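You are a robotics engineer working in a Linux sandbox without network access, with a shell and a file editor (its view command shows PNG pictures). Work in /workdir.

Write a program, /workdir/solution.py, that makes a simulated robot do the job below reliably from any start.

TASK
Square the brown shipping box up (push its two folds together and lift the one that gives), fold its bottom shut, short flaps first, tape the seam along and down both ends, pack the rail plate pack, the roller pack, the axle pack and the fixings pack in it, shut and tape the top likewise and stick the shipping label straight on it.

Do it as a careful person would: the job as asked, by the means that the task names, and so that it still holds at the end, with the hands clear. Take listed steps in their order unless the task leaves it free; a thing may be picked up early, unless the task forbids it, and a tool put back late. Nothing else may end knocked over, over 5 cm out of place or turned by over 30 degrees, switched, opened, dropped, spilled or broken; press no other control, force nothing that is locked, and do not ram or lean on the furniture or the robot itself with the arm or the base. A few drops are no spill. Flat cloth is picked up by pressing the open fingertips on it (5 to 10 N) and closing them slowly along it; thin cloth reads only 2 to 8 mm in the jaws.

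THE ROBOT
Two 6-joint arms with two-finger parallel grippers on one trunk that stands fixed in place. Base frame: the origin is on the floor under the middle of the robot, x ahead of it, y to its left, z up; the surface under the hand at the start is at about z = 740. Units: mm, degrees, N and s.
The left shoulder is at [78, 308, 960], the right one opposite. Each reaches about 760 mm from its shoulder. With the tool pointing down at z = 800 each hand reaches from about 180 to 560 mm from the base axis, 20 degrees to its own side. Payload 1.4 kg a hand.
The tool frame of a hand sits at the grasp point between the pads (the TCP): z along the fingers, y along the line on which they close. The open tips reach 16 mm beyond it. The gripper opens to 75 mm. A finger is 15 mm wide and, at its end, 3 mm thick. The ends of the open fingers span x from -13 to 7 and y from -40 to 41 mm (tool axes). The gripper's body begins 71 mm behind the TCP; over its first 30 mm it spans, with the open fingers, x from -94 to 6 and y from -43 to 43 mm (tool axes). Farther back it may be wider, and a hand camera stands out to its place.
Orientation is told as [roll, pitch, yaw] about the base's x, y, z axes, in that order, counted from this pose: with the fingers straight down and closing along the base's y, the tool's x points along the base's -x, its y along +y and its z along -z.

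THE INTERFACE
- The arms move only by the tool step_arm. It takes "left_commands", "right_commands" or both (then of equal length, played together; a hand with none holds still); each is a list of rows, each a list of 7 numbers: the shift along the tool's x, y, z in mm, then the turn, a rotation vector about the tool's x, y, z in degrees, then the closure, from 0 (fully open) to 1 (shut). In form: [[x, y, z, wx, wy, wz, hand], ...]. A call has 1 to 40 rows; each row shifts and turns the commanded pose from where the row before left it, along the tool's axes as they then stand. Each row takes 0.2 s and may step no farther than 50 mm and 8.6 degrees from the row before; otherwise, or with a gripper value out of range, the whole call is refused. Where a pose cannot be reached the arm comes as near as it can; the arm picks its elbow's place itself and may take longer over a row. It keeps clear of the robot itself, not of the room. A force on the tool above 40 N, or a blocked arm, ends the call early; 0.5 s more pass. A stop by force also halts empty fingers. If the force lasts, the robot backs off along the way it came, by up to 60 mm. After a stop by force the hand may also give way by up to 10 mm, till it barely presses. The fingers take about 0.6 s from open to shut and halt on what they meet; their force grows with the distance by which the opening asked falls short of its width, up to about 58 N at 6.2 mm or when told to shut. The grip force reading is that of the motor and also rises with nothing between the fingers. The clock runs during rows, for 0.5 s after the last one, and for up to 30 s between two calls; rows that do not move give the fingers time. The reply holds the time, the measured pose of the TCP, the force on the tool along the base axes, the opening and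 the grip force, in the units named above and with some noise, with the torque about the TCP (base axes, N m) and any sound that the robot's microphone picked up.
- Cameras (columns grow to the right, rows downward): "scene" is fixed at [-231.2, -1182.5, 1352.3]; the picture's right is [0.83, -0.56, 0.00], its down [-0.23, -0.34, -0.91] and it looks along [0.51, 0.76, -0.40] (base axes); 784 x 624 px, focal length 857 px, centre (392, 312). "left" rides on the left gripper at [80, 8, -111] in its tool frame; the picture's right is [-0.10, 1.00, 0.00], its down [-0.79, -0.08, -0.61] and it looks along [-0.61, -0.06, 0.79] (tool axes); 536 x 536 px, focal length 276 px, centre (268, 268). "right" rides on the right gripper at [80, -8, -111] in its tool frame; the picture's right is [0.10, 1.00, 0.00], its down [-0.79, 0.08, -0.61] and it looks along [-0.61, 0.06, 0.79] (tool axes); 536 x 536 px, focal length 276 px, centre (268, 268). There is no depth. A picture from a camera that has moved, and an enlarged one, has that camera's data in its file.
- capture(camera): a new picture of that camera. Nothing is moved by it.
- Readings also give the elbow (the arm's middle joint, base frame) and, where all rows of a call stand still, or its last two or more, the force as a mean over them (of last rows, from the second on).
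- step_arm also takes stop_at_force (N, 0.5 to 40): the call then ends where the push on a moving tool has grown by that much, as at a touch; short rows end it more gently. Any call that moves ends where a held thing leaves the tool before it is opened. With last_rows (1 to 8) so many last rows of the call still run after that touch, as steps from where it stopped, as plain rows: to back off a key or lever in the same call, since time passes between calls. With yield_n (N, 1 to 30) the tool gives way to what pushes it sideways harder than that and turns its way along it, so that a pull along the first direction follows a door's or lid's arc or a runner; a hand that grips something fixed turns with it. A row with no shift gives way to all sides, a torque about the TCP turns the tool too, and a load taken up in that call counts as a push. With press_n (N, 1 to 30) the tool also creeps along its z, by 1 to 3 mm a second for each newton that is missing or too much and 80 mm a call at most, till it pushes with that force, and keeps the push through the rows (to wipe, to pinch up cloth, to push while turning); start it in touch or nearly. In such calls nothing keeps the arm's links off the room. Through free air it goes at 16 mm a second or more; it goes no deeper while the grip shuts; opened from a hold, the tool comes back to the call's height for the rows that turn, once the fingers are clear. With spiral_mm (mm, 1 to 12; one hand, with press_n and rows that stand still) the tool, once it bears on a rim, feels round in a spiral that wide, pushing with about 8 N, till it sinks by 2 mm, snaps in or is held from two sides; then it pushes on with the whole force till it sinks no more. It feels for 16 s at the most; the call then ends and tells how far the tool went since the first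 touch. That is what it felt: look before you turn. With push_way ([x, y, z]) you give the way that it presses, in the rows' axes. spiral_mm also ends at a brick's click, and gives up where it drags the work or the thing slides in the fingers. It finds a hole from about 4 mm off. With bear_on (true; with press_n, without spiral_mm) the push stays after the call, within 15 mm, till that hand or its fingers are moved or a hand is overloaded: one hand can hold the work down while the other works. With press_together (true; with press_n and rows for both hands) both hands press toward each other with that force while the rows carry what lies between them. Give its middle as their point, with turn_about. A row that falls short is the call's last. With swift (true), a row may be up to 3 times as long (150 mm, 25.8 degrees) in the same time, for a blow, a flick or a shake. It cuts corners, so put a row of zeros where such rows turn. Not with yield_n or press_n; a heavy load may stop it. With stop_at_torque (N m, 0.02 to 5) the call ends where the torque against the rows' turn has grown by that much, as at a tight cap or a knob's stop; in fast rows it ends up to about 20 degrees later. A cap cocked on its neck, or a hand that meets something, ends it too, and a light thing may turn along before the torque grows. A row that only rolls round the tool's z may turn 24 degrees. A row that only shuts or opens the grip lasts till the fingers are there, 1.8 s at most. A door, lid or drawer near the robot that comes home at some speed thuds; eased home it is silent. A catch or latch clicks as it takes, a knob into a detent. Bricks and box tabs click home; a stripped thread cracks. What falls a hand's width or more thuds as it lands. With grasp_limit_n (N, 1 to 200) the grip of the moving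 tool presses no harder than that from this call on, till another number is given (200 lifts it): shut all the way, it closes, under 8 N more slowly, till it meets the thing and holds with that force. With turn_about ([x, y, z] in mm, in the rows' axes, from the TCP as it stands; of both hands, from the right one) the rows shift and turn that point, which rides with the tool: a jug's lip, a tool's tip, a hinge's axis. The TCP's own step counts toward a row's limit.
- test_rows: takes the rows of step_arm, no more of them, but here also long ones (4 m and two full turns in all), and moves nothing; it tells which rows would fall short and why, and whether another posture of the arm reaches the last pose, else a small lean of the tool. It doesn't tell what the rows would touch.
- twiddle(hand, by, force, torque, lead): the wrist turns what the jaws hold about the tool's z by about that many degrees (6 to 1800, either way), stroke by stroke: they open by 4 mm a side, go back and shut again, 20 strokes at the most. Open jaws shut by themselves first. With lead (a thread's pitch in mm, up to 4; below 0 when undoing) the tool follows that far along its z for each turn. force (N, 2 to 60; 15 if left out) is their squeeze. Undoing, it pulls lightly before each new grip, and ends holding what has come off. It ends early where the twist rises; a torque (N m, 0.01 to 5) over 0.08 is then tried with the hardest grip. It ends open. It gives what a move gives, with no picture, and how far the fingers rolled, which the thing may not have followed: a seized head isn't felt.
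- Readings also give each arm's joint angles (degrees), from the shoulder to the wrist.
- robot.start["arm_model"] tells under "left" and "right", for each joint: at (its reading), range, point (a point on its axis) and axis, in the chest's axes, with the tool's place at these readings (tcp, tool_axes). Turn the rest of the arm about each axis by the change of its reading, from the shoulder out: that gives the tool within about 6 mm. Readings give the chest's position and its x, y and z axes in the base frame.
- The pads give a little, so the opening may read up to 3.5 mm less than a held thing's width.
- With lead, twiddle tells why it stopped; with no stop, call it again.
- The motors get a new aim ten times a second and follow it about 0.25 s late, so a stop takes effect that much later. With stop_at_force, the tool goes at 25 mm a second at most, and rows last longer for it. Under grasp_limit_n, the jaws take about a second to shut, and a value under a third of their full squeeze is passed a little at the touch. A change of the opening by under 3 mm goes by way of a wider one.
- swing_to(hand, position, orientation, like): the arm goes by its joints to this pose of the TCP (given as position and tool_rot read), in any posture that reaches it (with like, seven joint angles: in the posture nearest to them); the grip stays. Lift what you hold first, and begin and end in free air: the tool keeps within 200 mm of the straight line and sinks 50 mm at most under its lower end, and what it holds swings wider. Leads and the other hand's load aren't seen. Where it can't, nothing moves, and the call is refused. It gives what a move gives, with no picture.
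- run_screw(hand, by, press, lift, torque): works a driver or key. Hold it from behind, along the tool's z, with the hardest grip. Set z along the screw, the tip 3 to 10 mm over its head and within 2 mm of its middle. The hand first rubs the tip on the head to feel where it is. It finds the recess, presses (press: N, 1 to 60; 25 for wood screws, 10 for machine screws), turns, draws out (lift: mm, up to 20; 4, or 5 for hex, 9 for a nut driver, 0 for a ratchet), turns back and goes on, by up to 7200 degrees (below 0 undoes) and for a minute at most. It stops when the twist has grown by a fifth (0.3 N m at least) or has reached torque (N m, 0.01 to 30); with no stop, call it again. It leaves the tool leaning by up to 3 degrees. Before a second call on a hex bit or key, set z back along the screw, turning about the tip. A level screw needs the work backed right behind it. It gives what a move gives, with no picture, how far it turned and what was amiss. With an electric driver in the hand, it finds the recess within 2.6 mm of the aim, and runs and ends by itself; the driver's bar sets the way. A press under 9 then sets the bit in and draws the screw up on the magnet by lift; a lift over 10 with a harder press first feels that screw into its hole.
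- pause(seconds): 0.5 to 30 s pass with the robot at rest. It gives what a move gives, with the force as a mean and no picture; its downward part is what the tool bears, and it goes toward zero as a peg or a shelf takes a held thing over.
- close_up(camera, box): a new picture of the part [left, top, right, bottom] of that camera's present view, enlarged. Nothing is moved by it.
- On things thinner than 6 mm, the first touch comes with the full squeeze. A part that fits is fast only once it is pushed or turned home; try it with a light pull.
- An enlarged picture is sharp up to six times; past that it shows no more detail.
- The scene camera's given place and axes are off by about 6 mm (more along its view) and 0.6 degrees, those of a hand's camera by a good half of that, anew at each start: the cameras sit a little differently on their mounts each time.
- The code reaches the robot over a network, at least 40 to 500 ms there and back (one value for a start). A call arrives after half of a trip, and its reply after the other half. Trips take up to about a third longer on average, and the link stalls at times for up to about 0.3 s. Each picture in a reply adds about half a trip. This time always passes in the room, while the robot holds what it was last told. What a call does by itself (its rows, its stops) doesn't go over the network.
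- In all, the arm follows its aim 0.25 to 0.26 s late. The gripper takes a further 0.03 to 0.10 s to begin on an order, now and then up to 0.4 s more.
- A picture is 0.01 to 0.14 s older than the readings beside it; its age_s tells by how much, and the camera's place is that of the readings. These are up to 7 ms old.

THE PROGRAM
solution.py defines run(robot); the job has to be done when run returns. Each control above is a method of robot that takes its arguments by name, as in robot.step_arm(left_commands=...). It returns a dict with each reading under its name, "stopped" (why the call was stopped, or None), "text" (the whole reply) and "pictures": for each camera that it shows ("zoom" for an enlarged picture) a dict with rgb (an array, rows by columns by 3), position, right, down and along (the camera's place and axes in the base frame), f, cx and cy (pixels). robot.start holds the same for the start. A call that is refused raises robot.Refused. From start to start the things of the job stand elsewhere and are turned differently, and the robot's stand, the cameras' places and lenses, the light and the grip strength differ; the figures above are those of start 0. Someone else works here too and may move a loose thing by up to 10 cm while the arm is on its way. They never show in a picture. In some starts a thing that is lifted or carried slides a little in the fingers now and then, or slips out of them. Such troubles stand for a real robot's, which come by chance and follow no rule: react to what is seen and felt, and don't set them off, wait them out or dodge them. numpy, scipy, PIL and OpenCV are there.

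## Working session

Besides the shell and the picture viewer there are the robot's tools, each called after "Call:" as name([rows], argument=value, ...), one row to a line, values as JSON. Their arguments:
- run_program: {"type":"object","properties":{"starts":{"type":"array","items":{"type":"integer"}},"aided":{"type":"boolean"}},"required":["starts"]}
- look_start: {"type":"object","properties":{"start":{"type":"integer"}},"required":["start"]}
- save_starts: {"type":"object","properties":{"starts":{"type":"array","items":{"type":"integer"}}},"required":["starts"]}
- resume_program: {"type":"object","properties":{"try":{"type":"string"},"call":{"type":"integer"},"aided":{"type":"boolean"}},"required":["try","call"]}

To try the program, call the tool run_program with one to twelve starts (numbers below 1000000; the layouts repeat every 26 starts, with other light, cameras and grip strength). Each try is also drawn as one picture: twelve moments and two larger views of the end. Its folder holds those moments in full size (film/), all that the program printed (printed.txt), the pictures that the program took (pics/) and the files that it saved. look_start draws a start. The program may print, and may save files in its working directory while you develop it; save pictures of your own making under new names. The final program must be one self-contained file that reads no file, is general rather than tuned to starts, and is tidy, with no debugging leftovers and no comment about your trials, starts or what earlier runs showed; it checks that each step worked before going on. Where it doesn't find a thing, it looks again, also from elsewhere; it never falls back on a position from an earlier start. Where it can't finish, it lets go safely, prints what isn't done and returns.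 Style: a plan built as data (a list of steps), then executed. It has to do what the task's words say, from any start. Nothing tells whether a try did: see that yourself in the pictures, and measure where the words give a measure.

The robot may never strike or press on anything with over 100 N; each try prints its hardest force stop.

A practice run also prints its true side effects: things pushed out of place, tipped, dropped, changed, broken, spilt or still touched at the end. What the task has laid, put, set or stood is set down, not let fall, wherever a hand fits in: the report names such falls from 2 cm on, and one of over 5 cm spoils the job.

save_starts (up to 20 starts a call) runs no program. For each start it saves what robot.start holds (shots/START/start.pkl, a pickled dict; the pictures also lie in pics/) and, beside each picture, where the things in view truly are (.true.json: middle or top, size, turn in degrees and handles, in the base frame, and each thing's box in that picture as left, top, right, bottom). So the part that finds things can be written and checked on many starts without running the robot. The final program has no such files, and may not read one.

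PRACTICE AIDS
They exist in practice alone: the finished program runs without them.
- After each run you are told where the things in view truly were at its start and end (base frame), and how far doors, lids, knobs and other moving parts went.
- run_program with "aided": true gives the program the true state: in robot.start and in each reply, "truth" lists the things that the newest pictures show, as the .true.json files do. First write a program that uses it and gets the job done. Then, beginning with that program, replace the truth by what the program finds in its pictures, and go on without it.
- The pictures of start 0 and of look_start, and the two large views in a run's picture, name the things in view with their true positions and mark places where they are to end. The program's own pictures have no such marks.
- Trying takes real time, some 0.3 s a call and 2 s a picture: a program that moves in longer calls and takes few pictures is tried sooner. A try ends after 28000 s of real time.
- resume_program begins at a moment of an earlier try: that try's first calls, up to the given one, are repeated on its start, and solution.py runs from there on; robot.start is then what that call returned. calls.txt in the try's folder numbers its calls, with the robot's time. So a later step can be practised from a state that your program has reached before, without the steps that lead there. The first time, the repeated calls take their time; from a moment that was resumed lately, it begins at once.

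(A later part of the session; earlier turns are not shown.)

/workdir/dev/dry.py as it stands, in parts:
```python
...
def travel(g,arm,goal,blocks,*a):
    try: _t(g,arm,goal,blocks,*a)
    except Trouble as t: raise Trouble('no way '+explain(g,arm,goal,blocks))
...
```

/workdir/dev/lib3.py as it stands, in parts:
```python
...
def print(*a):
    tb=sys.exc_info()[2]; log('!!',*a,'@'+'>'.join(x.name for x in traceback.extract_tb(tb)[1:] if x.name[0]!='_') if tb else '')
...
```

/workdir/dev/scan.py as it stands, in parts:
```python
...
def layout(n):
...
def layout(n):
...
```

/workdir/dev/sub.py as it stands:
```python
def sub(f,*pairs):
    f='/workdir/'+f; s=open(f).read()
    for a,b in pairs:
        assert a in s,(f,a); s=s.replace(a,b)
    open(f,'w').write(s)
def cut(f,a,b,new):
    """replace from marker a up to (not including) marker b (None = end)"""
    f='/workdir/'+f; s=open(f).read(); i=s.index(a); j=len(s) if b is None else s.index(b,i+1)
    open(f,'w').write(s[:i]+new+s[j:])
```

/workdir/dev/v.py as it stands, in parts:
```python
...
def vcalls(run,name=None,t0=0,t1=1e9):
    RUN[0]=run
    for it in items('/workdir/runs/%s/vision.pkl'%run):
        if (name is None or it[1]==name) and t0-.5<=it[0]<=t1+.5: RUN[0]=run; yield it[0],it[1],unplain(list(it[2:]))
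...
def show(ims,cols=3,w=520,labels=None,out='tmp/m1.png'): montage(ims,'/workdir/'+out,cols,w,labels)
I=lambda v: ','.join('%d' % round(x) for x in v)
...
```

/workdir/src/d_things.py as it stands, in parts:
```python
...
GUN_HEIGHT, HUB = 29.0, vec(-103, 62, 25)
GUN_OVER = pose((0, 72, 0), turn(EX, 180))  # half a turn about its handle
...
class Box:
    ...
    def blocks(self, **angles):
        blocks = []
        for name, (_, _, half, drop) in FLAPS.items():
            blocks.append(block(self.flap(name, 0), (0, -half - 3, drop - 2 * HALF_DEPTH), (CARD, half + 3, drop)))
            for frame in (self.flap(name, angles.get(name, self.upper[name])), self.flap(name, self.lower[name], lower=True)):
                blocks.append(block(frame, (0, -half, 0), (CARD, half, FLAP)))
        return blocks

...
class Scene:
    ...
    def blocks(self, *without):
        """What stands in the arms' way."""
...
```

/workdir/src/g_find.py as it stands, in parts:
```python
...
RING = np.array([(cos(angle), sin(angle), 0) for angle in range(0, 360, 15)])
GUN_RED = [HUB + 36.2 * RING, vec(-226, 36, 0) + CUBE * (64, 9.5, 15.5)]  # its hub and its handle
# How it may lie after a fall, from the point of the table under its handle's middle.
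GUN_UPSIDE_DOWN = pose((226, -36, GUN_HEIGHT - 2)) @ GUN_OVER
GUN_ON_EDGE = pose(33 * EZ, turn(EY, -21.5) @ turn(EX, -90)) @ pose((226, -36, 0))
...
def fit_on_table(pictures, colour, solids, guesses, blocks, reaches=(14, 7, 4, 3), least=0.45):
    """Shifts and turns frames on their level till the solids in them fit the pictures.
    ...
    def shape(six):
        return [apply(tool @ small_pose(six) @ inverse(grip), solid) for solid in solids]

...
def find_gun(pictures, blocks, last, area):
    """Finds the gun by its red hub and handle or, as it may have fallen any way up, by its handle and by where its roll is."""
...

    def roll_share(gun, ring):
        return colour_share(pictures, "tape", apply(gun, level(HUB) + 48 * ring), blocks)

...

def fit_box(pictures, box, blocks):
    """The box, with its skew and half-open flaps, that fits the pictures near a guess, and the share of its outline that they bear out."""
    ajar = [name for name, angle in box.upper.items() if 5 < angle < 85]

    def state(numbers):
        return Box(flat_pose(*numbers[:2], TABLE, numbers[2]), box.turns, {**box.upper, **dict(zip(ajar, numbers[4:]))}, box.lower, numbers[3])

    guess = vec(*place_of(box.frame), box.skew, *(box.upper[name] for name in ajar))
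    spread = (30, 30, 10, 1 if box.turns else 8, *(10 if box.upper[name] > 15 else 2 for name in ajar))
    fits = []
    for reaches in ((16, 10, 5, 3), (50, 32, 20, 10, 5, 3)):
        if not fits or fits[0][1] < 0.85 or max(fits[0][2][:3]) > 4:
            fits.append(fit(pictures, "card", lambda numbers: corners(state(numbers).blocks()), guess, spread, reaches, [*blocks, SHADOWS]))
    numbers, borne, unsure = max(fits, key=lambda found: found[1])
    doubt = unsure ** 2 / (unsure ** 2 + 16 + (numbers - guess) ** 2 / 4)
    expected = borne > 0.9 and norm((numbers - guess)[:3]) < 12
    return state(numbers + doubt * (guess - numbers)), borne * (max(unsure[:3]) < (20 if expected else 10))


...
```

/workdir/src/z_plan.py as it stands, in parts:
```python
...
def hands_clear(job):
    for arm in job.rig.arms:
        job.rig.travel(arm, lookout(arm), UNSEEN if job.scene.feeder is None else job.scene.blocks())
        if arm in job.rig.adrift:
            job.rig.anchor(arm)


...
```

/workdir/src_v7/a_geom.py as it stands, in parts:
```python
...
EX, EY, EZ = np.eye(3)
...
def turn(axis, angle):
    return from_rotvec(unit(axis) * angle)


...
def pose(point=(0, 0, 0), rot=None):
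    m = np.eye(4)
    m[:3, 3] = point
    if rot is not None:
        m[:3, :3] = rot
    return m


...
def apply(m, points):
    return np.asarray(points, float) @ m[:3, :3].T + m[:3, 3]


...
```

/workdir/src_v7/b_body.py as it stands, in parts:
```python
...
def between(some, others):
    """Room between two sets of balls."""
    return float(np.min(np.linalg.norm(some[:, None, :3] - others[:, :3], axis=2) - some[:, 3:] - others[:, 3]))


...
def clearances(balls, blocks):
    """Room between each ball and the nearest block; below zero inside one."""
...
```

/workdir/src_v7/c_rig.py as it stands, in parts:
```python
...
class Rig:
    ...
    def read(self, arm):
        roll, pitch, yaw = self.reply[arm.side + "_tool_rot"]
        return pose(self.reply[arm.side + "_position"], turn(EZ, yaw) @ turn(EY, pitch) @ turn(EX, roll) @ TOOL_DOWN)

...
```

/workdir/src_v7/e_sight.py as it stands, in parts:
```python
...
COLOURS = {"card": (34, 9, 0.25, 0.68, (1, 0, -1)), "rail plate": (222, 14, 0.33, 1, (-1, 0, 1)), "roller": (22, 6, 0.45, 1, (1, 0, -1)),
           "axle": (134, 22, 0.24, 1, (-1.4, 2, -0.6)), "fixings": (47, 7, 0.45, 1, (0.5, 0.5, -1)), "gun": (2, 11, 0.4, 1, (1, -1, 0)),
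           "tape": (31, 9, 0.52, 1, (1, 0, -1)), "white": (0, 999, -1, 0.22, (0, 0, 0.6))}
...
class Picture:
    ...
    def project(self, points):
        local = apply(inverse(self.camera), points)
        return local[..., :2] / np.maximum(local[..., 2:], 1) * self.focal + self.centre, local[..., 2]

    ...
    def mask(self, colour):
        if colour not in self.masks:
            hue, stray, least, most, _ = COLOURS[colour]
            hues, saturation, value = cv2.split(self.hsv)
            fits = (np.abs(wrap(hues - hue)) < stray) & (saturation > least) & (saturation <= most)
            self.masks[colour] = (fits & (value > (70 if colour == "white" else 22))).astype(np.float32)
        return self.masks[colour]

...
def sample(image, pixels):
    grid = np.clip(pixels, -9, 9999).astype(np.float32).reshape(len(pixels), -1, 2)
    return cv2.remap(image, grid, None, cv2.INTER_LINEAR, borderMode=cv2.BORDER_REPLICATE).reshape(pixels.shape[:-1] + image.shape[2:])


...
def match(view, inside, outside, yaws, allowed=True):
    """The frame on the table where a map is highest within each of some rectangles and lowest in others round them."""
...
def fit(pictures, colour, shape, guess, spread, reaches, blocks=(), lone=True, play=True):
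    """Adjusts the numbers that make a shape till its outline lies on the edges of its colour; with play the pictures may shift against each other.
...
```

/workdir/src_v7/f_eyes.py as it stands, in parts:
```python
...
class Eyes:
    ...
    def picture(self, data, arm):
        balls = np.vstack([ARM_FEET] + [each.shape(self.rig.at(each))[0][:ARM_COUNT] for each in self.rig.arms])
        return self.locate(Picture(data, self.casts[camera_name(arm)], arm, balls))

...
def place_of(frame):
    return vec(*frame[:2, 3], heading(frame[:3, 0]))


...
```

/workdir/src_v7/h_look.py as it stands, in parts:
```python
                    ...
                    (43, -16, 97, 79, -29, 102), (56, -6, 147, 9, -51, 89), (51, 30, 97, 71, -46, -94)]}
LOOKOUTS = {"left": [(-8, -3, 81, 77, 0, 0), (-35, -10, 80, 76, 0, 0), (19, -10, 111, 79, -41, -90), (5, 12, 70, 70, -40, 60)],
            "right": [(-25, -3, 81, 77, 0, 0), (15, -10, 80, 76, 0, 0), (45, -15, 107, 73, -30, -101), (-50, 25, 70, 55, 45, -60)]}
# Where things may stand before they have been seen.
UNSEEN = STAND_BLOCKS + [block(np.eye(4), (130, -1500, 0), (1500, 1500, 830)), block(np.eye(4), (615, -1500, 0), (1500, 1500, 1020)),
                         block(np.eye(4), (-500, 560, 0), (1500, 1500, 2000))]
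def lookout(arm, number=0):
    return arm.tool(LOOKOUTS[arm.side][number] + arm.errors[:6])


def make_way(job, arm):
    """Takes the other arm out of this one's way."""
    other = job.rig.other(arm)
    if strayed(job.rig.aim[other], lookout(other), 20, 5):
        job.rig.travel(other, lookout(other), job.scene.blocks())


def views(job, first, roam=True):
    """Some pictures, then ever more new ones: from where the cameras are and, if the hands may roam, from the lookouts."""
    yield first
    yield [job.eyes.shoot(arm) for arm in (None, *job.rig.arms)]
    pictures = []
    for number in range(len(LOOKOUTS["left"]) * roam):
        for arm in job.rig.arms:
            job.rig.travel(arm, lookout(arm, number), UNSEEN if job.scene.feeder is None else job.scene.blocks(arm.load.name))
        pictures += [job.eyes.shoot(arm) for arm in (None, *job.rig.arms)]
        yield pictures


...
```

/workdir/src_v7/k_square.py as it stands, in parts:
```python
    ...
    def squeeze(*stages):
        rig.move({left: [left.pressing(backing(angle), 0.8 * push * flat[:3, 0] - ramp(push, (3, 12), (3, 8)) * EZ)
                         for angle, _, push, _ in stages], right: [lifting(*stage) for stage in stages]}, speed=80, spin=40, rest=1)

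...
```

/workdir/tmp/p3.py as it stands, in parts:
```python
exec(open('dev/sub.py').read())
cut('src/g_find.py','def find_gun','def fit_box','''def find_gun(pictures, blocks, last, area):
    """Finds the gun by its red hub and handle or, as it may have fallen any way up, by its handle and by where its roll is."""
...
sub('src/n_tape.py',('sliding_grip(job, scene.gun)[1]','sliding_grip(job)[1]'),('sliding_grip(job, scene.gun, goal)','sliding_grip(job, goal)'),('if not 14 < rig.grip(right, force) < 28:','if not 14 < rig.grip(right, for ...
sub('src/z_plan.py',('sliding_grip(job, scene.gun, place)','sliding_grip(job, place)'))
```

```bash
cd /workdir && cat > tmp/p4.py <<'EOF'
exec(open('dev/sub.py').read())
cut('src/g_find.py','''
    def roll_share''','def fit_box','''
    def merit(gun):
        return np.prod([fit(pictures, colour, lambda shift: [apply(gun, solid) + shift], np.zeros(3), (3, 3, 3), (6, 3), blocks)[1]
                        for colour, solid in (("gun", GUN_RED[1]), ("tape", GUN_ROLL))])

    frame = match(red, [(-55, -9, 0, 9), (0, -9, 55, 9)], [(-75, -40, 75, 40)], range(0, 180, 6), area)
    guesses = lasts + [frame @ pose(rot=turn(EZ, yaw)) @ rest for rest in (GUN_UPSIDE_DOWN, GUN_ON_EDGE) for yaw in (0, 180)]
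    guns = [gun for gun in (fit_on_table(pictures, "gun", GUN_RED[1:], [guess], blocks, reaches) for guess in guesses) if gun is not None]
    guns += [gun @ GUN_OVER for gun in guns if abs(gun[2, 2]) > 0.9]
    return max([(0.12, None)] + [(merit(gun), gun) for gun in guns], key=lambda pair: pair[0])[1]


''')
sub('src/g_find.py',('''# How it may lie after''','''GUN_ROLL = np.vstack([HUB * (1, 1, side) + 53 * RING for side in (1, -1)])
# How it may lie after'''))
EOF
python3 tmp/p4.py; cat > tmp/h6.py <<'EOF'
exec(open('dev/v.py').read())
import builtins
def max(*a,**k):
    if len(a)==1 and isinstance(a[0],list) and isinstance(a[0][0],tuple) and a[0][0][1] is None: print('    ',' '.join('%.2f:%d/z%d'%(m,place_of(g)[2],round(g[2,2])) for m,g in sorted(a[0][1:],key=lambda p:-p[0])[:5]),end='')
    return builtins.max(*a,**k)
for run,ts in (('065_start2',(200,218,223,234,242)),('065_start17',(163,180,273,397,414)),('065_start4',(304,322,331,363)),('063_start72',(680,720)),('057_start39',(432,440,447)),('064_start2',(117,)),('064_start17',(201,210))):
  for t0 in ts:
    for t,n,a in vcalls(run,'find_gun',t0,t0):
        a=list(a)+[None,True][len(a)-2:]
        if not a[0]: continue
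        t1=time.time(); print(run[-2:],t0,len(a[0]),end=''); r=find_gun(*a); print(' ->','NONE' if r is None else I(place_of(r))+' z%.1f'%r[2,2],'%.1f'%(time.time()-t1))
EOF
python3 tmp/h6.py
```

```text
t2 200 2     0.09:25/z1 0.02:25/z-1 0.00:-154/z-1 0.00:-154/z1 -> NONE 1.8
t2 200 3     0.68:39/z0 0.12:24/z1 0.10:24/z-1 0.00:-155/z-1 0.00:-155/z1 -> 693,-425,40 z0.0 1.9
t2 218 2     0.54:32/z0 0.02:177/z0 -> 727,-465,33 z0.0 1.7
t2 223 3     0.81:27/z0 -> 732,-475,28 z0.0 1.8
t2 234 1      -> NONE 1.6
t2 234 3      -> NONE 2.0
t2 242 3     0.19:15/z-1 0.15:15/z1 -> 780,-469,16 z-1.0 2.0
17 163 3     0.15:35/z1 0.03:35/z-1 0.00:-146/z-1 0.00:-146/z1 -> 796,-474,35 z1.0 1.9
17 180 2     0.35:13/z0 -> 763,-411,13 z0.0 1.7
17 273 2     0.55:-16/z0 0.00:-178/z-1 0.00:-178/z1 -> 764,-492,-17 z0.0 1.7
17 397 2     0.25:-18/z-1 0.24:-19/z-1 0.01:-18/z1 0.01:-19/z1 0.00:160/z-1 -> 615,-514,-19 z-1.0 1.9
17 414 2     0.39:34/z-1 0.37:34/z-1 0.00:-145/z-1 0.00:34/z1 0.00:34/z1 -> 579,-436,35 z-1.0 1.8
17 414 3     0.19:35/z-1 0.19:34/z-1 0.00:-144/z-1 0.00:34/z1 0.00:35/z1 -> 578,-435,35 z-1.0 1.9
t4 304 2     0.31:-20/z-1 0.28:-20/z-1 0.00:-20/z1 0.00:159/z-1 0.00:159/z1 -> 609,-515,-20 z-1.0 1.8
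t4 322 2     0.31:35/z-1 0.28:35/z-1 0.00:-144/z-1 0.00:35/z1 0.00:35/z1 -> 575,-437,36 z-1.0 1.8
t4 322 3     0.29:36/z-1 0.03:36/z-1 0.01:36/z1 0.00:-143/z-1 0.00:36/z1 -> 574,-436,36 z-1.0 1.9
t4 331 3     0.50:33/z-1 0.49:33/z-1 0.03:33/z1 0.02:33/z1 0.00:-147/z-1 -> 580,-439,34 z-1.0 1.9
t4 363 12     0.39:34/z-1 0.38:34/z-1 0.03:34/z1 0.01:34/z1 0.00:-146/z-1 -> 579,-437,34 z-1.0 3.4
72 680 3     0.48:89/z-1 0.00:-93/z-1 0.00:-114/z0 0.00:89/z1 0.00:-93/z1 -> 675,-240,90 z-1.0 1.9
72 680 3     0.46:89/z-1 0.01:89/z1 0.00:-93/z-1 0.00:-114/z0 0.00:-93/z1 -> 677,-239,90 z-1.0 1.9
72 720 12     0.53:90/z-1 0.01:114/z0 0.01:90/z1 0.00:-90/z-1 0.00:-114/z0 -> 675,-240,90 z-1.0 3.5
39 432 3      -> NONE 1.7
39 432 3      -> NONE 1.7
t2 117 3     0.06:35/z1 0.06:35/z1 0.00:35/z-1 0.00:-144/z-1 0.00:35/z-1 -> NONE 1.9
17 201 3     0.00:34/z-1 0.00:34/z1 -> NONE 1.8
17 210 1     0.34:34/z-1 0.34:34/z-1 0.00:-145/z-1 0.00:34/z1 0.00:34/z1 -> 574,-437,35 z-1.0 1.6
17 210 3     0.27:34/z-1 0.25:34/z-1 0.00:-145/z-1 0.00:34/z1 0.00:34/z1 -> 574,-437,35 z-1.0 1.9
```

```bash
cd /workdir && cat src/j_packs.py && sed -n 1,92p src/l_carry.py && sed -n 108,130p src/l_carry.py
```

```text
# ---------------------------------------------------------------- the packs
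# They wait on the left, clear of the work, and go into the middle of the box in two stacks, which leaves the short flaps room to bend.
# The long pack lies toward one end, so that the flap at the other can be bent past it.

STACKS = {"rail plate": (25, 27, None), "roller": (0, -27, None), "axle": (0, -27, "roller"), "fixings": (0, 27, "rail plate")}
WAITING_LINE, HOVER = 150.0, 52.0
DEPTHS = (1, 0.8, 0.6, 0.3, 0.15)


def pack_grip(name, flip, tilt, shift=0.0, lean=0.0):
    """The tool's pose, in a pack's frame, when it holds the pack across its width."""
    tips = (shift, 0, 8 + 26 * abs(sin(lean)) - PACKS[name][2] / 2)
    return pose(rot=turn(EZ, 180 * flip)) @ tip_at(tips, turn(EX, lean) @ turn(EY, -tilt) @ TOOL_DOWN)


def pack_load(name, grip):
    length, _, height = PACKS[name]
    return Load(name, grip, 1.2, balls=[(x * (length - height) / 2, y, 0, height / 2) for x in (-1, -0.5, 0, 0.5, 1) for y in (-8, 8)])


def squared(grip):
    """What becomes of a leaning grip when the jaws have turned the pack square to them."""
    return pose(grip[:3, 3], tool_axes(grip[:3, 2] * (1, 0, 1), EY * grip[1, 1]))


def above(tool, up=HOVER):
    """A pose from which the fingers come down to another without straying along the line on which they close."""
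    return shifted(tool, up * (EZ - tool[2, 1] * tool[:3, 1]))


def pick_cases(scene, name, tool):
    return [(each, scene.blocks(name)) for each in (tool, above(tool))]


def any_grip(job, name):
    """An arm and a grip with which a pack can be taken where it lies, and the room that they have."""
    frame, found = job.scene.packs[name], []
    for arm in job.rig.arms:
        for flip in (0, 1):
            numbers, room = best_posture(arm, lambda *numbers: pick_cases(job.scene, name, frame @ pack_grip(name, flip, *numbers)),
                                         [(-15, 8, 48), (-8, 0, 8), (-12, 0, 12)], PACKS[name][1] + 20, tries=40)
            found.append((arm, pack_grip(name, flip, *numbers), room))
    return max(found, key=lambda way: way[2] + 25 * (way[0] is job.rig.left))


def take_pack(job, name, arm, grip):
    rig, scene = job.rig, job.scene
    last, width = scene.packs[name], PACKS[name][1]
    rig.travel(arm, above(last @ grip), scene.blocks(), width + 24)
    if strayed(last, see_pack(job, name, roam=False), 15, 12):
        raise Trouble("the %s pack is no longer where it was" % name)
    tool = scene.packs[name] @ grip
    arm.opening = max(width + vec(24, 18, 12), key=lambda opening: min(5, clearances(arm.shape(tool, opening)[0][:12], scene.blocks(name, "table")).min()))
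    rig.move({arm: above(tool, 32)}, rest=1)
    rig.move({arm: rig.settle(arm, above(tool, 32)) @ tool}, rest=1)
    if abs(rig.grip(arm, 45) + 2 - width) > 6:
        raise Trouble("the fingers have missed the %s pack" % name)
    along, _, up = (inverse(scene.packs[name]) @ rig.at(arm))[:3, 3]
    arm.load = pack_load(name, squared(pose((along, grip[1, 3], up), grip[:3, :3])))
    rig.move({arm: above(tool)}, rest=1)


def check_pack_in_hand(job, arm):
    name = arm.load.name
    grip = find_in_hand(job.eyes.shoot(arm), name, [CUBE * PACKS[name] / 2], arm.load.grip)
    if grip is None:
        raise Trouble("the %s pack has slipped" % name)
    if strayed(grip, arm.load.grip, 14, 8):
        raise Trouble("the %s pack has turned in the fingers" % name)
    arm.load = pack_load(name, grip)


def release_pack(job, arm, place):
    """Sets the pack down at a place just under it."""
    rig, width = job.rig, PACKS[arm.load.name][1]
    tool = place @ arm.load.grip
    rig.move({arm: shifted(tool, 10 * EZ)}, rest=1)
    tool = rig.settle(arm, shifted(tool, 10 * EZ)) @ tool
    rig.move({arm: shifted(tool, -2 * EZ)}, speed=60, rest=1)
    arm.load = Load()
    rig.move({arm: tool})
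    rig.jaws(arm, width + 11)


def lay_flat(job, name):
    """Tips a pack over if it has come to lie on its side."""
    rig, scene = job.rig, job.scene
    last, (_, high, wide) = scene.packs[name], PACKS[name]
    if abs(last[2, 2]) > 0.5:
        return

    def tipping(angle, back, flip, way, tilt, lean):
        edge = flat_pose(*last[:2, 3], TABLE + angle / 20, heading(last[:3, 0]) + 180 * flip) @ pose(way * wide / 2 * EY, turn(EX, -way * angle))
        return edge @ tip_at((0, -way * wide / 2, high - 18), turn(EX, way * lean) @ turn(EY, -tilt) @ TOOL_DOWN) @ pose(-back * EZ)

    def plan(arm, *manner):
        posture, room = best_posture(arm, lambda *posture: [(tipping(*stage, *manner, *posture), scene.blocks(name)) for stage in itertools.product((48, 0), (0, HOVER))],
                                     [(-15, 8, 45), (0, 0, 8)], wide + 20, tries=40)
        return room, arm, (*manner, *posture)

    room, arm, manner = max((plan(*each) for each in itertools.product(rig.arms, (0, 1), (1, -1))), key=lambda found: found[0])
    if room < -4:
        raise Trouble("no hand can tip the %s pack over" % name)
    make_way(job, arm)
    rig.travel(arm, tipping(0, HOVER, *manner), scene.blocks(), wide + 24)
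    if strayed(last, see_pack(job, name, roam=False), 8, 8):
        raise Trouble("the %s pack is no longer where it was" % name)
    rig.move({arm: tipping(0, 0, *manner)}, rest=1)
    rig.grip(arm, 20)
    rig.move({arm: [tipping(angle, 0, *manner) for angle in (16, 32, 48)]}, rest=1)
    rig.jaws(arm, wide + 20)
    rig.move({arm: tipping(48, HOVER, *manner)}, speed=40, rest=1)
    if abs(see_pack(job, name)[2, 2]) < 0.5:
        raise Trouble("the %s pack still lies on its side" % name)


def waiting_place(job, name, arm, grip):
    """The free place farthest from the work where an arm can put a pack, and the left one can take it again."""
    scene, left = job.scene, job.rig.left

    def needs(frame, half):
        fingers = [(x, side * (half[1] + 12), 0, 9) for x in (-14, 0, 14) for side in (-1, 1)]
        return moved_balls(frame, np.vstack([speckle((np.eye(4), half * (1, 1, 0))) + (0, 0, 0, 7), fingers]))

    half, blocks, places = PACKS[name] / 2, scene.blocks(name, "table"), []
    others = np.vstack([(0, 0, 0, 0)] + [needs(frame, PACKS[other] / 2) for other, frame in scene.packs.items() if other != name])
    for x, y, skew in itertools.product(range(240, 600, 14), range(0, int(scene.left_edge) - 25, 14), (0, -20, 20, -45, 45)):
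        out = vec(x, y) - ARM_BASE["left"][:2]
        place = flat_pose(x, y, TABLE + half[2], heading(out) + skew)
        outline = apply(place, CUBE * half)
        if norm(out) > 265 and outline[:, 0].min() > scene.front_edge + 12 and outline[:, 1].max() < scene.left_edge - 14:
            places.append((min(outline[:, 1].min(), WAITING_LINE + 15) + 0.08 * min(y, 390) - 0.08 * abs(norm(out) - 330) - 0.2 * abs(skew), place))
    for _, place in sorted(places, key=lambda pair: -pair[0]):
        if min(clearances(others, [(place, half)]).min(), clearances(needs(place, half), blocks).min()) > 2:
            for turned in (place, place @ pose(rot=turn(EZ, 180))):
                if min(posture_room(each, pick_cases(scene, name, tool), 70) for each, tool in ((arm, turned @ grip), (left, place @ pack_grip(name, 0, 14)))) > 6:
                    return turned
    raise Trouble("there is no free place for the %s pack" % name)


def set_pack_aside(job, name):
    rig, scene = job.rig, job.scene
    lay_flat(job, name)
    arm, grip, room = any_grip(job, name)
    if room < -4:
        raise Trouble("no hand can take the %s pack" % name)
    place = waiting_place(job, name, arm, squared(grip))
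    make_way(job, arm)
    take_pack(job, name, arm, grip)
    rig.travel(arm, above(place @ arm.load.grip), scene.blocks(name))
    scene.packs[name] = place
    check_pack_in_hand(job, arm)
    release_pack(job, arm, place)
    rig.move({arm: above(rig.aim[arm])}, rest=1)
    see_pack(job, name)


def clear_work_place(job):
    """Moves the packs that lie where the box and the hands will have to go, and the others too if they take up too much room."""
    scene, moves = job.scene, dict.fromkeys(PACKS, 0)

    def in_the_way(name):
        return apply(scene.packs[name], CUBE * PACKS[name] / 2)[:, 1].min() < WAITING_LINE - 12

    while any(in_the_way(name) for name in PACKS):
        names = ([name for name in PACKS if in_the_way(name) and moves[name] < 2] or [name for name in PACKS if not moves[name] and any_grip(job, name)[2] > 4]
                 or [name for name in PACKS if in_the_way(name) and moves[name] < 3])
        if not names:
            return
        name = next((name for name in sorted(names, key=moves.get) if any_grip(job, name)[2] > 4), names[0])
        set_pack_aside(job, name)
        moves[name] += 1


def place_in_box(box, name):
    along, across, under = STACKS[name]
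    return box.frame @ pose((along, across, 2 * CARD + PACKS[name][2] / 2 + (PACKS[under][2] if under else 0)))


def plan_lowering(job, name):
    """The grip with which the left hand can reach a pack's place in the box, and the pack's poses on its way there from above (1)."""
    scene, blocks = job.scene, job.scene.blocks(name)

    def lowering(share, lean, lean_x, lean_y):
        place, high = place_in_box(scene.box, name), ramp(share, (0.3, 1), (0, 1))
        rise = TABLE + scene.box.top + FLAP + 28 + PACKS[name][2] / 2 - place[2, 3]
        return place @ pose((0, STACKS[name][1] * ramp(share, (0.2, 0.6), (0, -0.6)), share * rise), from_rotvec((lean + high * (lean_y - lean), high * lean_x, 0)))

    def cases(tilt, shift, *leans):
        return [(lowering(share, *leans) @ pack_grip(name, 0, tilt, shift), blocks) for share in (0, 1, 0.3, 0.65)]

    tilt, shift, *leans = choose(job.rig.left, cases, [(0, 10, 18), (-10, 2, 16), (-10, 0, 10), (-25, 0, 10), (-10, 0, 25)], PACKS[name][1] + 12)
    return pack_grip(name, 0, tilt, shift), lambda share: lowering(share, *leans)


def leave_in_box(job, lowering):
    rig, left = job.rig, job.rig.left
    name, grip = left.load.name, left.load.grip
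    release_pack(job, left, lowering(0))
    job.scene.packs.pop(name, None)
    rig.move({left: [lowering(share) @ grip for share in DEPTHS[::-1]]}, speed=150, rest=1)


def put_in_box(job, name):
    rig, scene, left = job.rig, job.scene, job.rig.left
    if name not in scene.packs:
        return
    lay_flat(job, name)
    grip, lowering = plan_lowering(job, name)

    def room(frame):
        return posture_room(left, pick_cases(scene, name, frame @ grip), PACKS[name][1] + 20)

    def best_way_round():
        return max((scene.packs[name] @ pose(rot=turn(EZ, angle)) for angle in (0, 180)), key=room)

    if room(best_way_round()) < 2:
        set_pack_aside(job, name)
    scene.packs[name] = best_way_round()
    swept = np.vstack([left.shape(lowering(share) @ grip)[0] for share in (0, 1)])
    rig.travel(rig.right, lookout(rig.right, int(between(swept, rig.right.shape(lookout(rig.right, 1))[0]) > 45)), scene.blocks())
    take_pack(job, name, left, grip)
    rig.travel(left, lowering(1) @ left.load.grip, scene.blocks(name))
    check_pack_in_hand(job, left)
    expect_box(job)
    rig.move({left: [lowering(share) @ left.load.grip for share in DEPTHS]})
    leave_in_box(job, lowering)


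def centre_in_box(job, name):
    """Looks for a pack in the box, and shifts it if it is in the way of a short flap."""
    rig, scene, left = job.rig, job.scene, job.rig.left
    grip, lowering = plan_lowering(job, name)
    if strayed(rig.aim[left], lowering(1) @ grip, 30, 15):
        rig.travel(left, lowering(1) @ grip, scene.blocks(), PACKS[name][1] + 11)
    for _ in range(3):
        picture = job.eyes.shoot(left)
        place = place_in_box(see_box(job, [picture], roam=False), name)
        found = fit_on_table([picture], name, [CUBE * PACKS[name] / 2], [place], scene.blocks("table"), (20, 12, 6, 4, 3), least=0.3)
        if found is None or strayed(place, found, 25, 10):
            floor = apply(scene.box.frame, [(u, v, 25) for u in range(-116, 117, 4) for v in range(-80, 81, 4)])
            if sample(picture.mask(name), picture.project(floor)[0]).sum() < 20:
                raise Trouble("the %s pack is not in the box" % name)
            return
        if abs((inverse(place) @ found)[0, 3]) < (3 if STACKS[name][2] else 5):
            return
        rig.move({left: [lowering(share) @ grip for share in (*DEPTHS, 0)]}, rest=1)
        rig.grip(left, 45)
        left.load = pack_load(name, shifted(grip, ((inverse(found) @ rig.at(left))[0, 3] - grip[0, 3]) * EX))
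        leave_in_box(job, lowering)


# ---------------------------------------------------------------- carrying and turning the box
# The box hangs between the shut left fingertips, a pivot, and the open right ones, which turn it.

CLAMP_FORCE, CLAMP_POINT, TUMBLE_HEIGHTS = 8.0, vec(6, 0, 16), vec(190, 215, 240)


def pivot_pose(axle, away, lean_x, lean_y, roll):
    return axle @ touching(-(END_WALL + away) * EX, -EX, pointing(lean_x, lean_y, roll))


def fork_pose(axle, away, cone, sweep):
    across = vec(0, cos(sweep), -sin(sweep))
    along, side = across * sin(cone) - EX * cos(cone), -across * cos(cone) - EX * sin(cone)
    return axle @ tip_at((END_WALL + away) * EX, np.column_stack([side, np.cross(along, side), along]), CLAMP_POINT)


def carry_stages(scene, box, goal, tumble):
    """The stages of a move of the box, as frames on its axle with its turn, and the room that the box has on its way."""
    toward_top = 26 * EY * (box.turns > 1)  # the hands have more room so, when the box stands on its bottom
    first, last = (state.frame @ pose(state.height * EZ + turn(EX, -90 * state.turns) @ toward_top) for state in (box, box.moved(goal, tumble)))
    hull, things = moved_balls(inverse(first) @ box.middle, box.hull()), scene.blocks("box", "table")
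    for lifted in TABLE + TUMBLE_HEIGHTS - norm(toward_top) if tumble else first[2, 3] + vec(22 if box.turns < 3 else 4, 100):
        high = [shifted(axle, (lifted - axle[2, 3]) * EZ) for axle in (first, last)]
        stages = [(first, 0.0), *((blend(*high, share), 90 * share * tumble) for share in np.linspace(0, 1, 7)), (last, 90.0 * tumble)]
        rooms = [min(clearances(moved_balls(axle @ pose(rot=turn(EX, lag - turned)), hull), things).min() for lag in (0, 7.5)[:1 + (0 < i < 8) * tumble])
                 for i, (axle, turned) in enumerate(stages)]
        if min(rooms) > min(10, rooms[0] - 3, rooms[-1] - 3) or box.turns == 3:
            break
    return stages, min(rooms[-1], min(rooms[1:]) + max(0, 15 - rooms[0]))


def plan_carry(job, box, goal, tumble):
    """The stages of a move of the box, the hands' poses for them, and the room left."""
    left, right = job.rig.arms
    after, blocks = box.moved(goal, tumble), job.scene.blocks("box")
    stages, box_room = carry_stages(job.scene, box, goal, tumble)
    checks = [(stages[i], away, blocks + state.blocks()) for i, state in ((0, box), (-1, after)) for away in (0, 40)]
    checks += [(stages[i], 0, blocks) for i in (1, 4, 7)]

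    def fork_cases(cone, sweep):
        for (axle, turned), away, near in checks:
            tool = fork_pose(axle, away, cone, sweep + turned)
            yield tool, near
            if near is blocks:
                yield right.pressing(tool, -CLAMP_FORCE * axle[:3, 0]), []

    pivot, left_room = best_posture(left, lambda *lean: [(pivot_pose(axle, away, *lean), near) for (axle, _), away, near in checks],
                                    [(38, 50, 62), (-25, 15, 45), (-50, 0, 50)], tries=40)
    sweeps = (65, 80, 110) if box.turns == 3 else (-15, 60 - 40 * tumble, 110)
    (cone, sweep), right_room = best_posture(right, fork_cases, [(22, 32, 42 if tumble else 82), sweeps], 75, tries=40)

    def hands(stage, away=0.0, force=0.0):
        axle, turned = stage
        return {left: left.pressing(pivot_pose(axle, away, *pivot), force * axle[:3, 0]),
                right: right.pressing(fork_pose(axle, away, cone, sweep + turned), -force * axle[:3, 0], CLAMP_POINT)}

    return stages, hands, min(left_room, right_room, box_room)


def together(moments):
    """Turns a list of poses by arm into lists of poses by arm."""
    return {arm: [moment[arm] for moment in moments] for arm in moments[0]}


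def carry_box(job, goal, tumble=False):
    rig, scene, box = job.rig, job.scene, job.scene.box
    stages, hands, room = plan_carry(job, box, goal, tumble)
    if room < -6:
        raise Trouble("there is no room to move the box")
    for arm, tool in hands(stages[0], 40).items():
        rig.travel(arm, tool, scene.blocks(), 75 * (arm is rig.right))
    box, scene.box_home = expect_box(job), goal
    stages = carry_stages(scene, box, goal, tumble)[0]
    rig.move(together([hands(stages[0]), hands(stages[0], 0, CLAMP_FORCE)]), speed=60, rest=1)
    scene.doubts = [box, box.moved(goal, tumble)]
    rig.move(together([hands(stage, 0, CLAMP_FORCE) for stage in stages[1:-1]]), speed=90, spin=22)
    axle, turned = stages[-1]
    rig.move(hands((shifted(axle, -2 * EZ), turned), 0, CLAMP_FORCE), speed=60, rest=1)
    rig.move(together([hands(stages[-1]), hands(stages[-1], 40)]), speed=60, rest=1)
    scene.box, scene.doubts = box.moved(goal, tumble), [box.moved(goal)] * tumble
    if see_box(job).turns != box.turns + tumble or strayed(goal, scene.box.frame, 35, 12):
        raise Trouble("the box has not arrived")


def box_places(scene, usual, shifts, skews):
    """Places for the box round a usual one, the best first; it may overhang the table's edge a little."""
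    places = [(max(usual[0], scene.front_edge + 85) + dx, usual[1] + dy, usual[2] + skew) for dx, dy, skew in itertools.product(range(-60, 31, 15), shifts, skews)]
    places = [place for place in places if place[0] >= scene.front_edge + 40]
    places.sort(key=lambda place: norm((vec(*place) - usual) * (1, 1, 4)) + 2 * max(0, scene.front_edge + 85 - place[0]))
    return [flat_pose(x, y, TABLE, yaw) for x, y, yaw in places]




def turn_box(job, turns):
    """Rolls the box away from the robot, a quarter turn at a time, to where the hands can reach into it."""
    scene = job.scene
    while scene.box.turns < turns:
        box, places = scene.box, box_places(scene, (365, -20, -92), range(-140, 61, 20), (0, -8, 8))
        goal = first_with_room(places, lambda place: 490 - norm(place[:2, 3] - ARM_BASE["left"][:2]) if box.turns == 2 else 99,
                               lambda place: carry_stages(scene, box.moved(place), place, True)[1],
                               lambda place: plan_carry(job, box.moved(place), place, True)[2])
        if plan_carry(job, box, goal, True)[2] < 4:
            start = first_with_room(places, lambda place: carry_stages(scene, box, place, False)[1],
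                                    lambda place: plan_carry(job, box.moved(place), goal, True)[2])
            if strayed(box.frame, start, 12, 5):
                carry_box(job, start)
        carry_box(job, goal, True)
```

```bash
cd /workdir && sed -i 's/max(\[(0.12, None)\]/max([(0.22, None)]/; s/GUN_RED\[1:\], \[guess\], blocks, reaches)/GUN_RED[1:], [guess], blocks, (32, *reaches))/' src/g_find.py && python3 tmp/h6.py | cut -c1-150 | grep "^t2\|163\|NONE"; cat > tmp/h7.py <<'EOF'
exec(open('dev/v.py').read())
ims=[]
for s in (55,56,57,58,69,70,73,75):
    run='063_start%d'%s; out=[]
    for t,n,a in vcalls(run,'fit_on_table'):
        if a[1] not in('rail plate','roller'): continue
        p=a[0][0]; box=state(run,t).scene.box
        floor = apply(box.frame, [(u, v, 25) for u in range(-116, 117, 4) for v in range(-80, 81, 4)])
        px=p.project(floor)[0]; hsv=sample(p.hsv,px); m=sample(p.mask('roller'),px)>0.5
        out.append('%s %d h%d s%.2f v%d'%(a[1][:4],m.sum(),*np.median(hsv[m],axis=0)) if m.any() else a[1][:4]+' 0')
        if s in(55,56) : ims.append(p.raw[...,::-1].copy())
    print(s,' | '.join(out))
show(ims,4,400)
EOF
python3 tmp/h7.py
```

```text
t2 200 2     0.09:25/z1 0.02:25/z-1 0.00:-154/z-1 0.00:-154/z1 -> NONE 1.9
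t2 200 3     0.69:40/z0 0.12:24/z1 0.10:24/z-1 0.00:-155/z-1 0.00:-155/z1 -> 693,-424,40 z0.0 1.9
t2 218 2     0.82:27/z0 0.02:177/z0 -> 734,-477,27 z0.0 1.8
t2 223 3     0.81:27/z0 -> 732,-475,28 z0.0 1.9
t2 234 1      -> NONE 1.7
t2 234 3      -> NONE 1.9
t2 242 3     0.18:15/z-1 0.15:15/z1 -> NONE 2.0
17 163 3     0.15:35/z1 0.03:35/z-1 0.00:-146/z-1 0.00:-146/z1 -> NONE 2.0
17 414 3     0.19:35/z-1 0.19:34/z-1 0.00:-144/z-1 0.00:34/z1 0.00:35/z1 -> NONE 2.0
39 432 3      -> NONE 1.9
39 432 3      -> NONE 1.8
t2 117 3     0.06:35/z1 0.06:35/z1 0.00:35/z-1 0.00:-144/z-1 0.00:35/z-1 -> NONE 2.0
17 201 3     0.00:34/z-1 0.00:34/z-1 0.00:-145/z-1 0.00:34/z1 0.00:34/z1 -> NONE 2.1
55 rail 8 h27 s0.55 v23 | roll 24 h27 s0.55 v34
56 rail 75 h26 s0.55 v45 | roll 189 h23 s0.64 v55
57 rail 10 h27 s0.60 v24 | roll 134 h22 s0.67 v108
58 rail 0 | roll 127 h22 s0.67 v102
69 rail 8 h27 s0.55 v26 | roll 135 h22 s0.66 v116
70 rail 21 h27 s0.62 v25 | roll 177 h23 s0.66 v52
73 rail 30 h26 s0.53 v33 | roll 183 h22 s0.68 v92
75 rail 6 h27 s0.58 v22 | roll 138 h22 s0.69 v93 | roll 296 h21 s0.73 v101
```

View /workdir/tmp/m1.png

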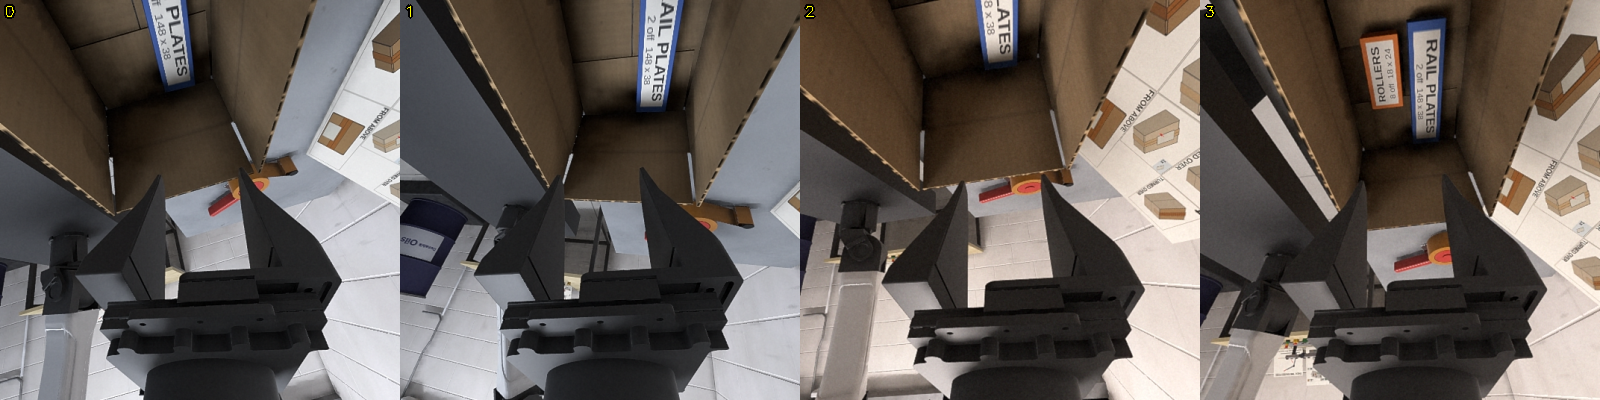

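```bash
cd /workdir && cat > tmp/p5.py <<'EOF'
exec(open('dev/sub.py').read())
sub('src/j_packs.py',('''            if sample(picture.mask(name), picture.project(floor)[0]).sum() < 20:''','''            if sample(picture.mask(name) * (picture.rgb @ COLOURS[name][4] > 35), picture.project(floor)[0]).sum() < 15:'''))
sub('src/h_look.py',('(19, -10, 111, 79, -41, -90), (5, 12, 70, 70, -40, 60)],','(19, -10, 111, 79, -41, -90), (5, 12, 70, 70, -40, 60),\n                     (-20, -15, 103, 66, 25, 67), (13, -18, 89, 78, -26, -92)],'),
 ('(-50, 25, 70, 55, 45, -60)]}','(-50, 25, 70, 55, 45, -60),\n                      (-60, 5, 75, 70, 15, 0), (-18, -17, 108, 76, -18, -35)]}'),
 ('''            job.rig.travel(arm, lookout(arm, number), UNSEEN if job.scene.feeder is None else job.scene.blocks(arm.load.name))''',
  '''            job.rig.travel(arm, lookout(arm, number), obstacles(job, arm), 0 if number and not job.rig.squeeze[arm] else None)'''),
 ('''def make_way''','''def obstacles(job, arm):
    return UNSEEN if job.scene.feeder is None else job.scene.blocks(arm.load.name)


def make_way'''))
sub('src/z_plan.py',('UNSEEN if job.scene.feeder is None else job.scene.blocks())','obstacles(job, arm))'))
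EOF
python3 tmp/p5.py; cat > tmp/h8.py <<'EOF'
exec(open('dev/scan.py').read())
j=layout(4); L,R=j.rig.arms
for n in range(6):
    print(n,*[(round(a.shape(lookout(a,n))[1]),round(clearances(a.shape(lookout(a,n))[0],UNSEEN).min()),lookout(a,n)[:3,3].round()) for a in (L,R)],round(between(L.shape(lookout(L,n))[0],R.shape(lookout(R,n))[0])),round(between(L.shape(lookout(L,n))[0],R.shape(lookout(R,n-1))[0])))
EOF
python3 tmp/h8.py; grep -n "== fold_long" runs/063_start54/log.txt; T=$(grep "== fold_long" runs/063_start54/log.txt | head -1 | cut -d' ' -f1); dev/mv.sh 063_start54 $T $((T+85)) 130; cat dev/longs.py
```

```text
0 (11, 48, array([ 348.,  259., 1103.])) (11, 48, array([ 324., -424., 1102.])) 501 484
1 (12, 48, array([ 286.,  139., 1141.])) (12, 48, array([ 328., -227., 1142.])) 237 383
2 (9, 48, array([ 317.,  239., 1067.])) (15, 48, array([ 324., -204., 1084.])) 290 396
3 (18, 48, array([ 457.,  257., 1110.])) (29, 48, array([ 430., -602., 1046.])) 517 296
4 (22, 48, array([ 347.,  309., 1095.])) (18, 48, array([ 271., -583., 1104.])) 503 509
5 (10, 48, array([ 330.,  248., 1179.])) (12, 48, array([ 228., -434., 1045.])) 468 509
33:315 == fold_long_flaps (599)
315 carry_box L -8,-71,133 F1,1,-1 R 272,107,137 F0,-1,0 | 385,-147,876,-54
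315   box 2 T1 389,-148,-54 s0 90,90,0,0 err 4,-1,0 q0.87/2.1 W87 b93/93/?/-1 t0/0/?/0
315 == fold_long_flaps (599)
315   choose left 30 39,-4,-42,34,11,-12
315   choose right 28 -40,60,56
315   choose right 25 3,28,-59,25,45,12
328 travel R -19,-121,175 F2,0,0 | b93/93/-1/-1 t0/?/?/0
331 travel L -22,127,259 F0,0,1 
331   box 2 T1 381,-156,-56 s0 90,90,0,0 err -4,-9,-2 q0.97/3.1 W87 b93/93/-1/-1 t0/?/?/0
333 push_long L -21,103,248 F2,1,0 R -20,-81,174 F1,0,0 | b93/93/1/-1 388,-144,876,-55
334 push_long L -17,88,252 F-2,4,2 R -19,-80,174 F0,-4,0 | b93/93/10/-1 r88 390,-145,879,-56
335 push_long L -16,83,253 F1,7,2 R -19,-81,175 F-1,-6,1 | b93/93/13/-1 t0/?/?/-1 390,-146,880,-56
337 push_long L -16,79,253 F-1,6,1 R -19,-80,175 F-1,-7,1 | b93/93/16/-1
338 push_long L -18,68,250 F-4,5,1 R -19,-80,175 F0,-6,0 | b93/93/27/-1 t0/?/?/0 r90 391,-145,878,-56
339 push_long L -22,36,242 F2,2,4 R -19,-80,175 F-2,-4,-1 | b93/93/51/-1 t0/?/?/2 391,-145,876,-56
340 push_long L -19,32,228 F1,2,4 R -18,-81,176 F1,-1,-1 | b93/93/61/-1 390,-145,876,-56
341 push_long L -18,30,219 F-1,1,3 R -17,-81,176 F-1,1,0 | b93/93/68/-1 t?/?/0/2
342 push_long L -18,26,206 F0,3,4 R -18,-81,176 F0,-2,-2 | b93/93/78/-1
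343 push_long L -18,24,193 F1,2,4 R -17,-81,175 F1,0,-1 | b93/93/89/-1
345 fold_long L -21,25,188 F0,1,13 R -17,-106,173 F2,1,1 | b93/93/90/-1
352 travel R 11,-119,248 F1,0,1 | t0/?/0/? r90
353 push_long R 10,-98,247 F0,0,0 L -21,26,188 F1,0,12 
354 push_long R 13,-75,251 F0,-2,2 L -20,21,189 F-1,3,12 | b93/93/90/6 390,-146,876,-56
356 push_long R 12,-68,239 F0,-2,1 L -20,30,188 F0,2,11 | t0/?/2/? 393,-144,876,-56
357 push_long R 11,-69,236 F0,-6,1 L -20,25,189 F0,2,11 | b93/93/90/10
358 push_long R 10,-66,230 F-1,-6,2 L -20,27,189 F1,5,13 | b93/93/90/11 t0/?/3/? 394,-143,876,-56
359 push_long R 11,-68,222 F-1,-7,2 L -20,27,189 F0,5,11 | t0/?/4/? 395,-142,876,-56
360 push_long R 10,-68,218 F0,-8,4 L -20,27,189 F1,5,11 | b93/93/90/10 t?/?/5/-2 397,-141,876,-56
361 push_long R 11,-68,215 F-1,-8,3 L -20,27,189 F1,6,12 | b93/93/90/11 t?/?/6/-3 398,-140,876,-56
362 push_long R 12,-67,211 F0,-8,4 L -19,25,189 F0,7,10 | b93/93/90/12 t?/?/7/-3 400,-139,876,-55
363 push_long R 13,-61,204 F0,-7,6 L -20,30,188 F1,5,10 | b93/93/90/13 t?/?/11/-5 405,-136,876,-55
364 push_long R 15,-52,198 F0,-12,10 L -21,35,187 F0,5,11 | b93/93/90/14 t?/?/17/-6 416,-128,874,-54
366 push_long R 15,-49,192 F2,-13,17 L -24,39,186 F-1,4,12 | b93/93/90/12 t?/?/18/-14 425,-118,873,-52
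367 fold_long L -23,25,189 F-2,0,8 R 17,-114,128 F1,1,0 | b93/93/90/1 t?/?/12/1 420,-123,876,-51
385 fold_long L -19,73,258 F-2,0,-1 R 12,-99,221 F0,1,-1 | b93/93/53/1 t?/?/6/0 430,-120,876,-46
385   box 2 T1 431,-117,-48 s0 90,90,41,53 err 1,3,-1 q0.77/1.7 W87 b93/93/53/1 t?/?/6/0
385 == tape_seam (703)
390 travel R 322,-294,80 F-1,0,0 | t?/?/6/?
390   gun 3 645,-630,-10 err 2,0,0 q0.69/2.0
393 settle R 333,-289,55 F-1,-1,1 
395 grip_hand R 347,-280,14 F-1,0,0 
397 grip R 348,-279,15 F0,0,1 
400 slide_gun R 307,-288,16 F0,0,0 
400 settle R 305,-289,15 F0,-1,-2 
import sys,glob,re,math
for d in sorted(sum([glob.glob('/workdir/runs/%s*'%a) for a in sys.argv[1:]],[])):
    L=open(d+'/moves.txt').read().splitlines()
    for i,l in enumerate(L):
        if '== fold_long' in l:
            ch=[];far=[];near=[]
            for m in L[i+1:]:
                if ' == ' in m: break
                if 'choose' in m: ch.append(' '.join(m.split()[3:]))
                k=re.search(r'push_long (\w) (\S+) F(\S+)',m)
                if k:
                    p=list(map(int,k.group(2).split(','))); f=list(map(int,k.group(3).split(',')))
                    (far if k.group(1)=='L' else near).append((p,f))
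            def s(x):
                if not x: return '-'
                top=186 if x[0][0][2]>200 else 103
                return 'n%d F%d r%d-%d end%d,%d'%(len(x),max(math.hypot(*f) for p,f in x),*[g(math.hypot(abs(p[1])-85,p[2]-top) for p,f in x) for g in (min,max)],x[-1][0][1],x[-1][0][2]-top)
            if len(ch)==3: print(d[-11:].replace('_start',':'),l.split()[0],'|',ch[0],s(far),'|',ch[2],s(near))
```

```bash
cd /workdir && python3 dev/longs.py 063 | sed 's/| [-0-9]* [-0-9,]* /| /g'; grep -h "push_long L.* R " runs/063*/moves.txt | awk '{print $7}' | cut -d, -f2 | sort -n | uniq -c | tr '\n' ' '; cat tmp/g2.py; grep -h "  pin " runs/063*/log.txt | cut -d' ' -f4- | tr '\n' ';'
```

```text
063:54 315 | n10 F7 r61-74 end24,7 | n12 F21 r30-65 end-49,6
063:55 319 | n10 F8 r62-69 end20,6 | n13 F12 r45-63 end-31,2
063:55 944 | n10 F8 r62-66 end21,5 | n10 F9 r49-64 end-36,7
063:56 291 | n10 F7 r63-67 end21,5 | n11 F8 r50-63 end-22,4
063:56 735 | - | -
063:56 756 | n10 F9 r61-65 end23,4 | n13 F17 r47-62 end-38,1
063:57 321 | n9 F8 r64-68 end21,9 | n12 F10 r47-64 end-37,5
063:57 785 | n10 F8 r60-66 end21,5 | n10 F13 r48-62 end-36,3
063:58 405 | n10 F8 r63-71 end21,7 | n12 F9 r46-62 end-28,2
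063:58 907 | n10 F9 r61-66 end23,6 | n12 F8 r47-63 end-38,2
063:69 286 | n17 F9 r52-77 end27,9 | n9 F8 r53-62 end-33,11
063:69 867 | n10 F8 r59-67 end19,6 | n10 F10 r48-62 end-36,1
063:70 413 | n10 F8 r62-68 end21,5 | n10 F7 r54-66 end-19,5
063:70 1146 | n11 F8 r55-64 end27,9 | n12 F12 r48-64 end-37,1
063:72 383 | n16 F7 r55-74 end28,9 | n10 F8 r52-63 end-33,5
063:73 327 | n16 F7 r51-69 end32,8 | n12 F9 r48-63 end-37,6
063:73 867 | n10 F9 r61-68 end21,6 | n10 F9 r48-63 end-37,1
063:75 416 | n10 F8 r62-69 end20,8 | n10 F8 r53-66 end-19,4
063:75 911 | n10 F9 r59-68 end20,7 | n13 F13 r45-63 end-39,2
063:93 317 | n16 F11 r48-75 end28,7 | n10 F8 r51-64 end-34,9
063:93 1363 | n10 F8 r60-74 end22,8 | n14 F32 r16-65 end-70,6
      1 -94       5 -93      37 -92      43 -91      44 -90      28 -89      11 -88      38 -87       6 -86       5 -85       5 -84      10 -81       4 -80       1 -75 exec(open('dev/v.py').read())
import re
for run in sys.argv[1:]:
  for l in open('runs/%s/log.txt'%run):
    m=re.match(r'(\d+)\s+pin (-?\d+) (\S+)',l)
    if not m: continue
    t=int(m[1]); pin=[float(x) for x in m[3].split(',')]
    j=state(run,t+25); g=j.rig; box=j.scene.box; g.right.load=Load()
    L=g.left.shape(pinning_pose(box,0,*pin),0)[0]; out=[]
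    for u in (-70,-90,-110,-128,-140,-156):
        G=box.frame@roller_pose(u,box.top+12,gun_tilt(u)); R,sp=g.right.shape(G@WORKING_GRIP,20); R=np.vstack([R,moved_balls(G,GUN_BALLS)])
        d=np.linalg.norm(L[:,None,:3]-R[:,:3],axis=2)-L[:,3:]-R[:,3]; i,k=np.unravel_index(d.argmin(),d.shape)
        c=clearances(R,STAND_BLOCKS+j.scene.fixtures())
        out.append('%d:%d(L%d R%d) c%d s%d own%d'%(u,d.min(),i,k,c.min(),sp,between(R[ARM_COUNT:],R[HAND_COUNT:ARM_COUNT])))
    print(run[-2:],t,m[2],m[3],I(place_of(box.frame)),' '.join(out[2:]), I(g.right.joints(G@WORKING_GRIP)))
pin 28 -39,68,37,-46,-12;pin 28 -47,72,39,-38,24;pin 27 -49,73,49,-37,-86;pin 19 -50,75,50,-33,-83;pin 19 -50,76,50,-35,-79;pin 28 -42,69,50,-38,-89;pin 28 -48,70,39,-42,25;pin 27 -50,76,50,-33,-87;pin 28 -49,70,49,-38,-87;pin 22 -50,76,50,-34,-83;pin 16 -50,73,37,-28,37;pin 27 -49,72,49,-37,-88;pin 28 -47,69,50,-38,-89;pin 28 -49,72,36,-37,28;pin 27 -50,76,50,-34,-90;pin 28 -49,72,48,-36,-88;pin 27 -49,73,50,-36,-87;pin 27 -50,72,50,-40,-84;pin 27 -47,76,49,-34,-88;pin 28 -48,76,38,-35,28;pin 11 -50,69,38,-31,32;pin 20 -50,74,41,-34,25;pin 14 -50,76,50,-25,-84;
```

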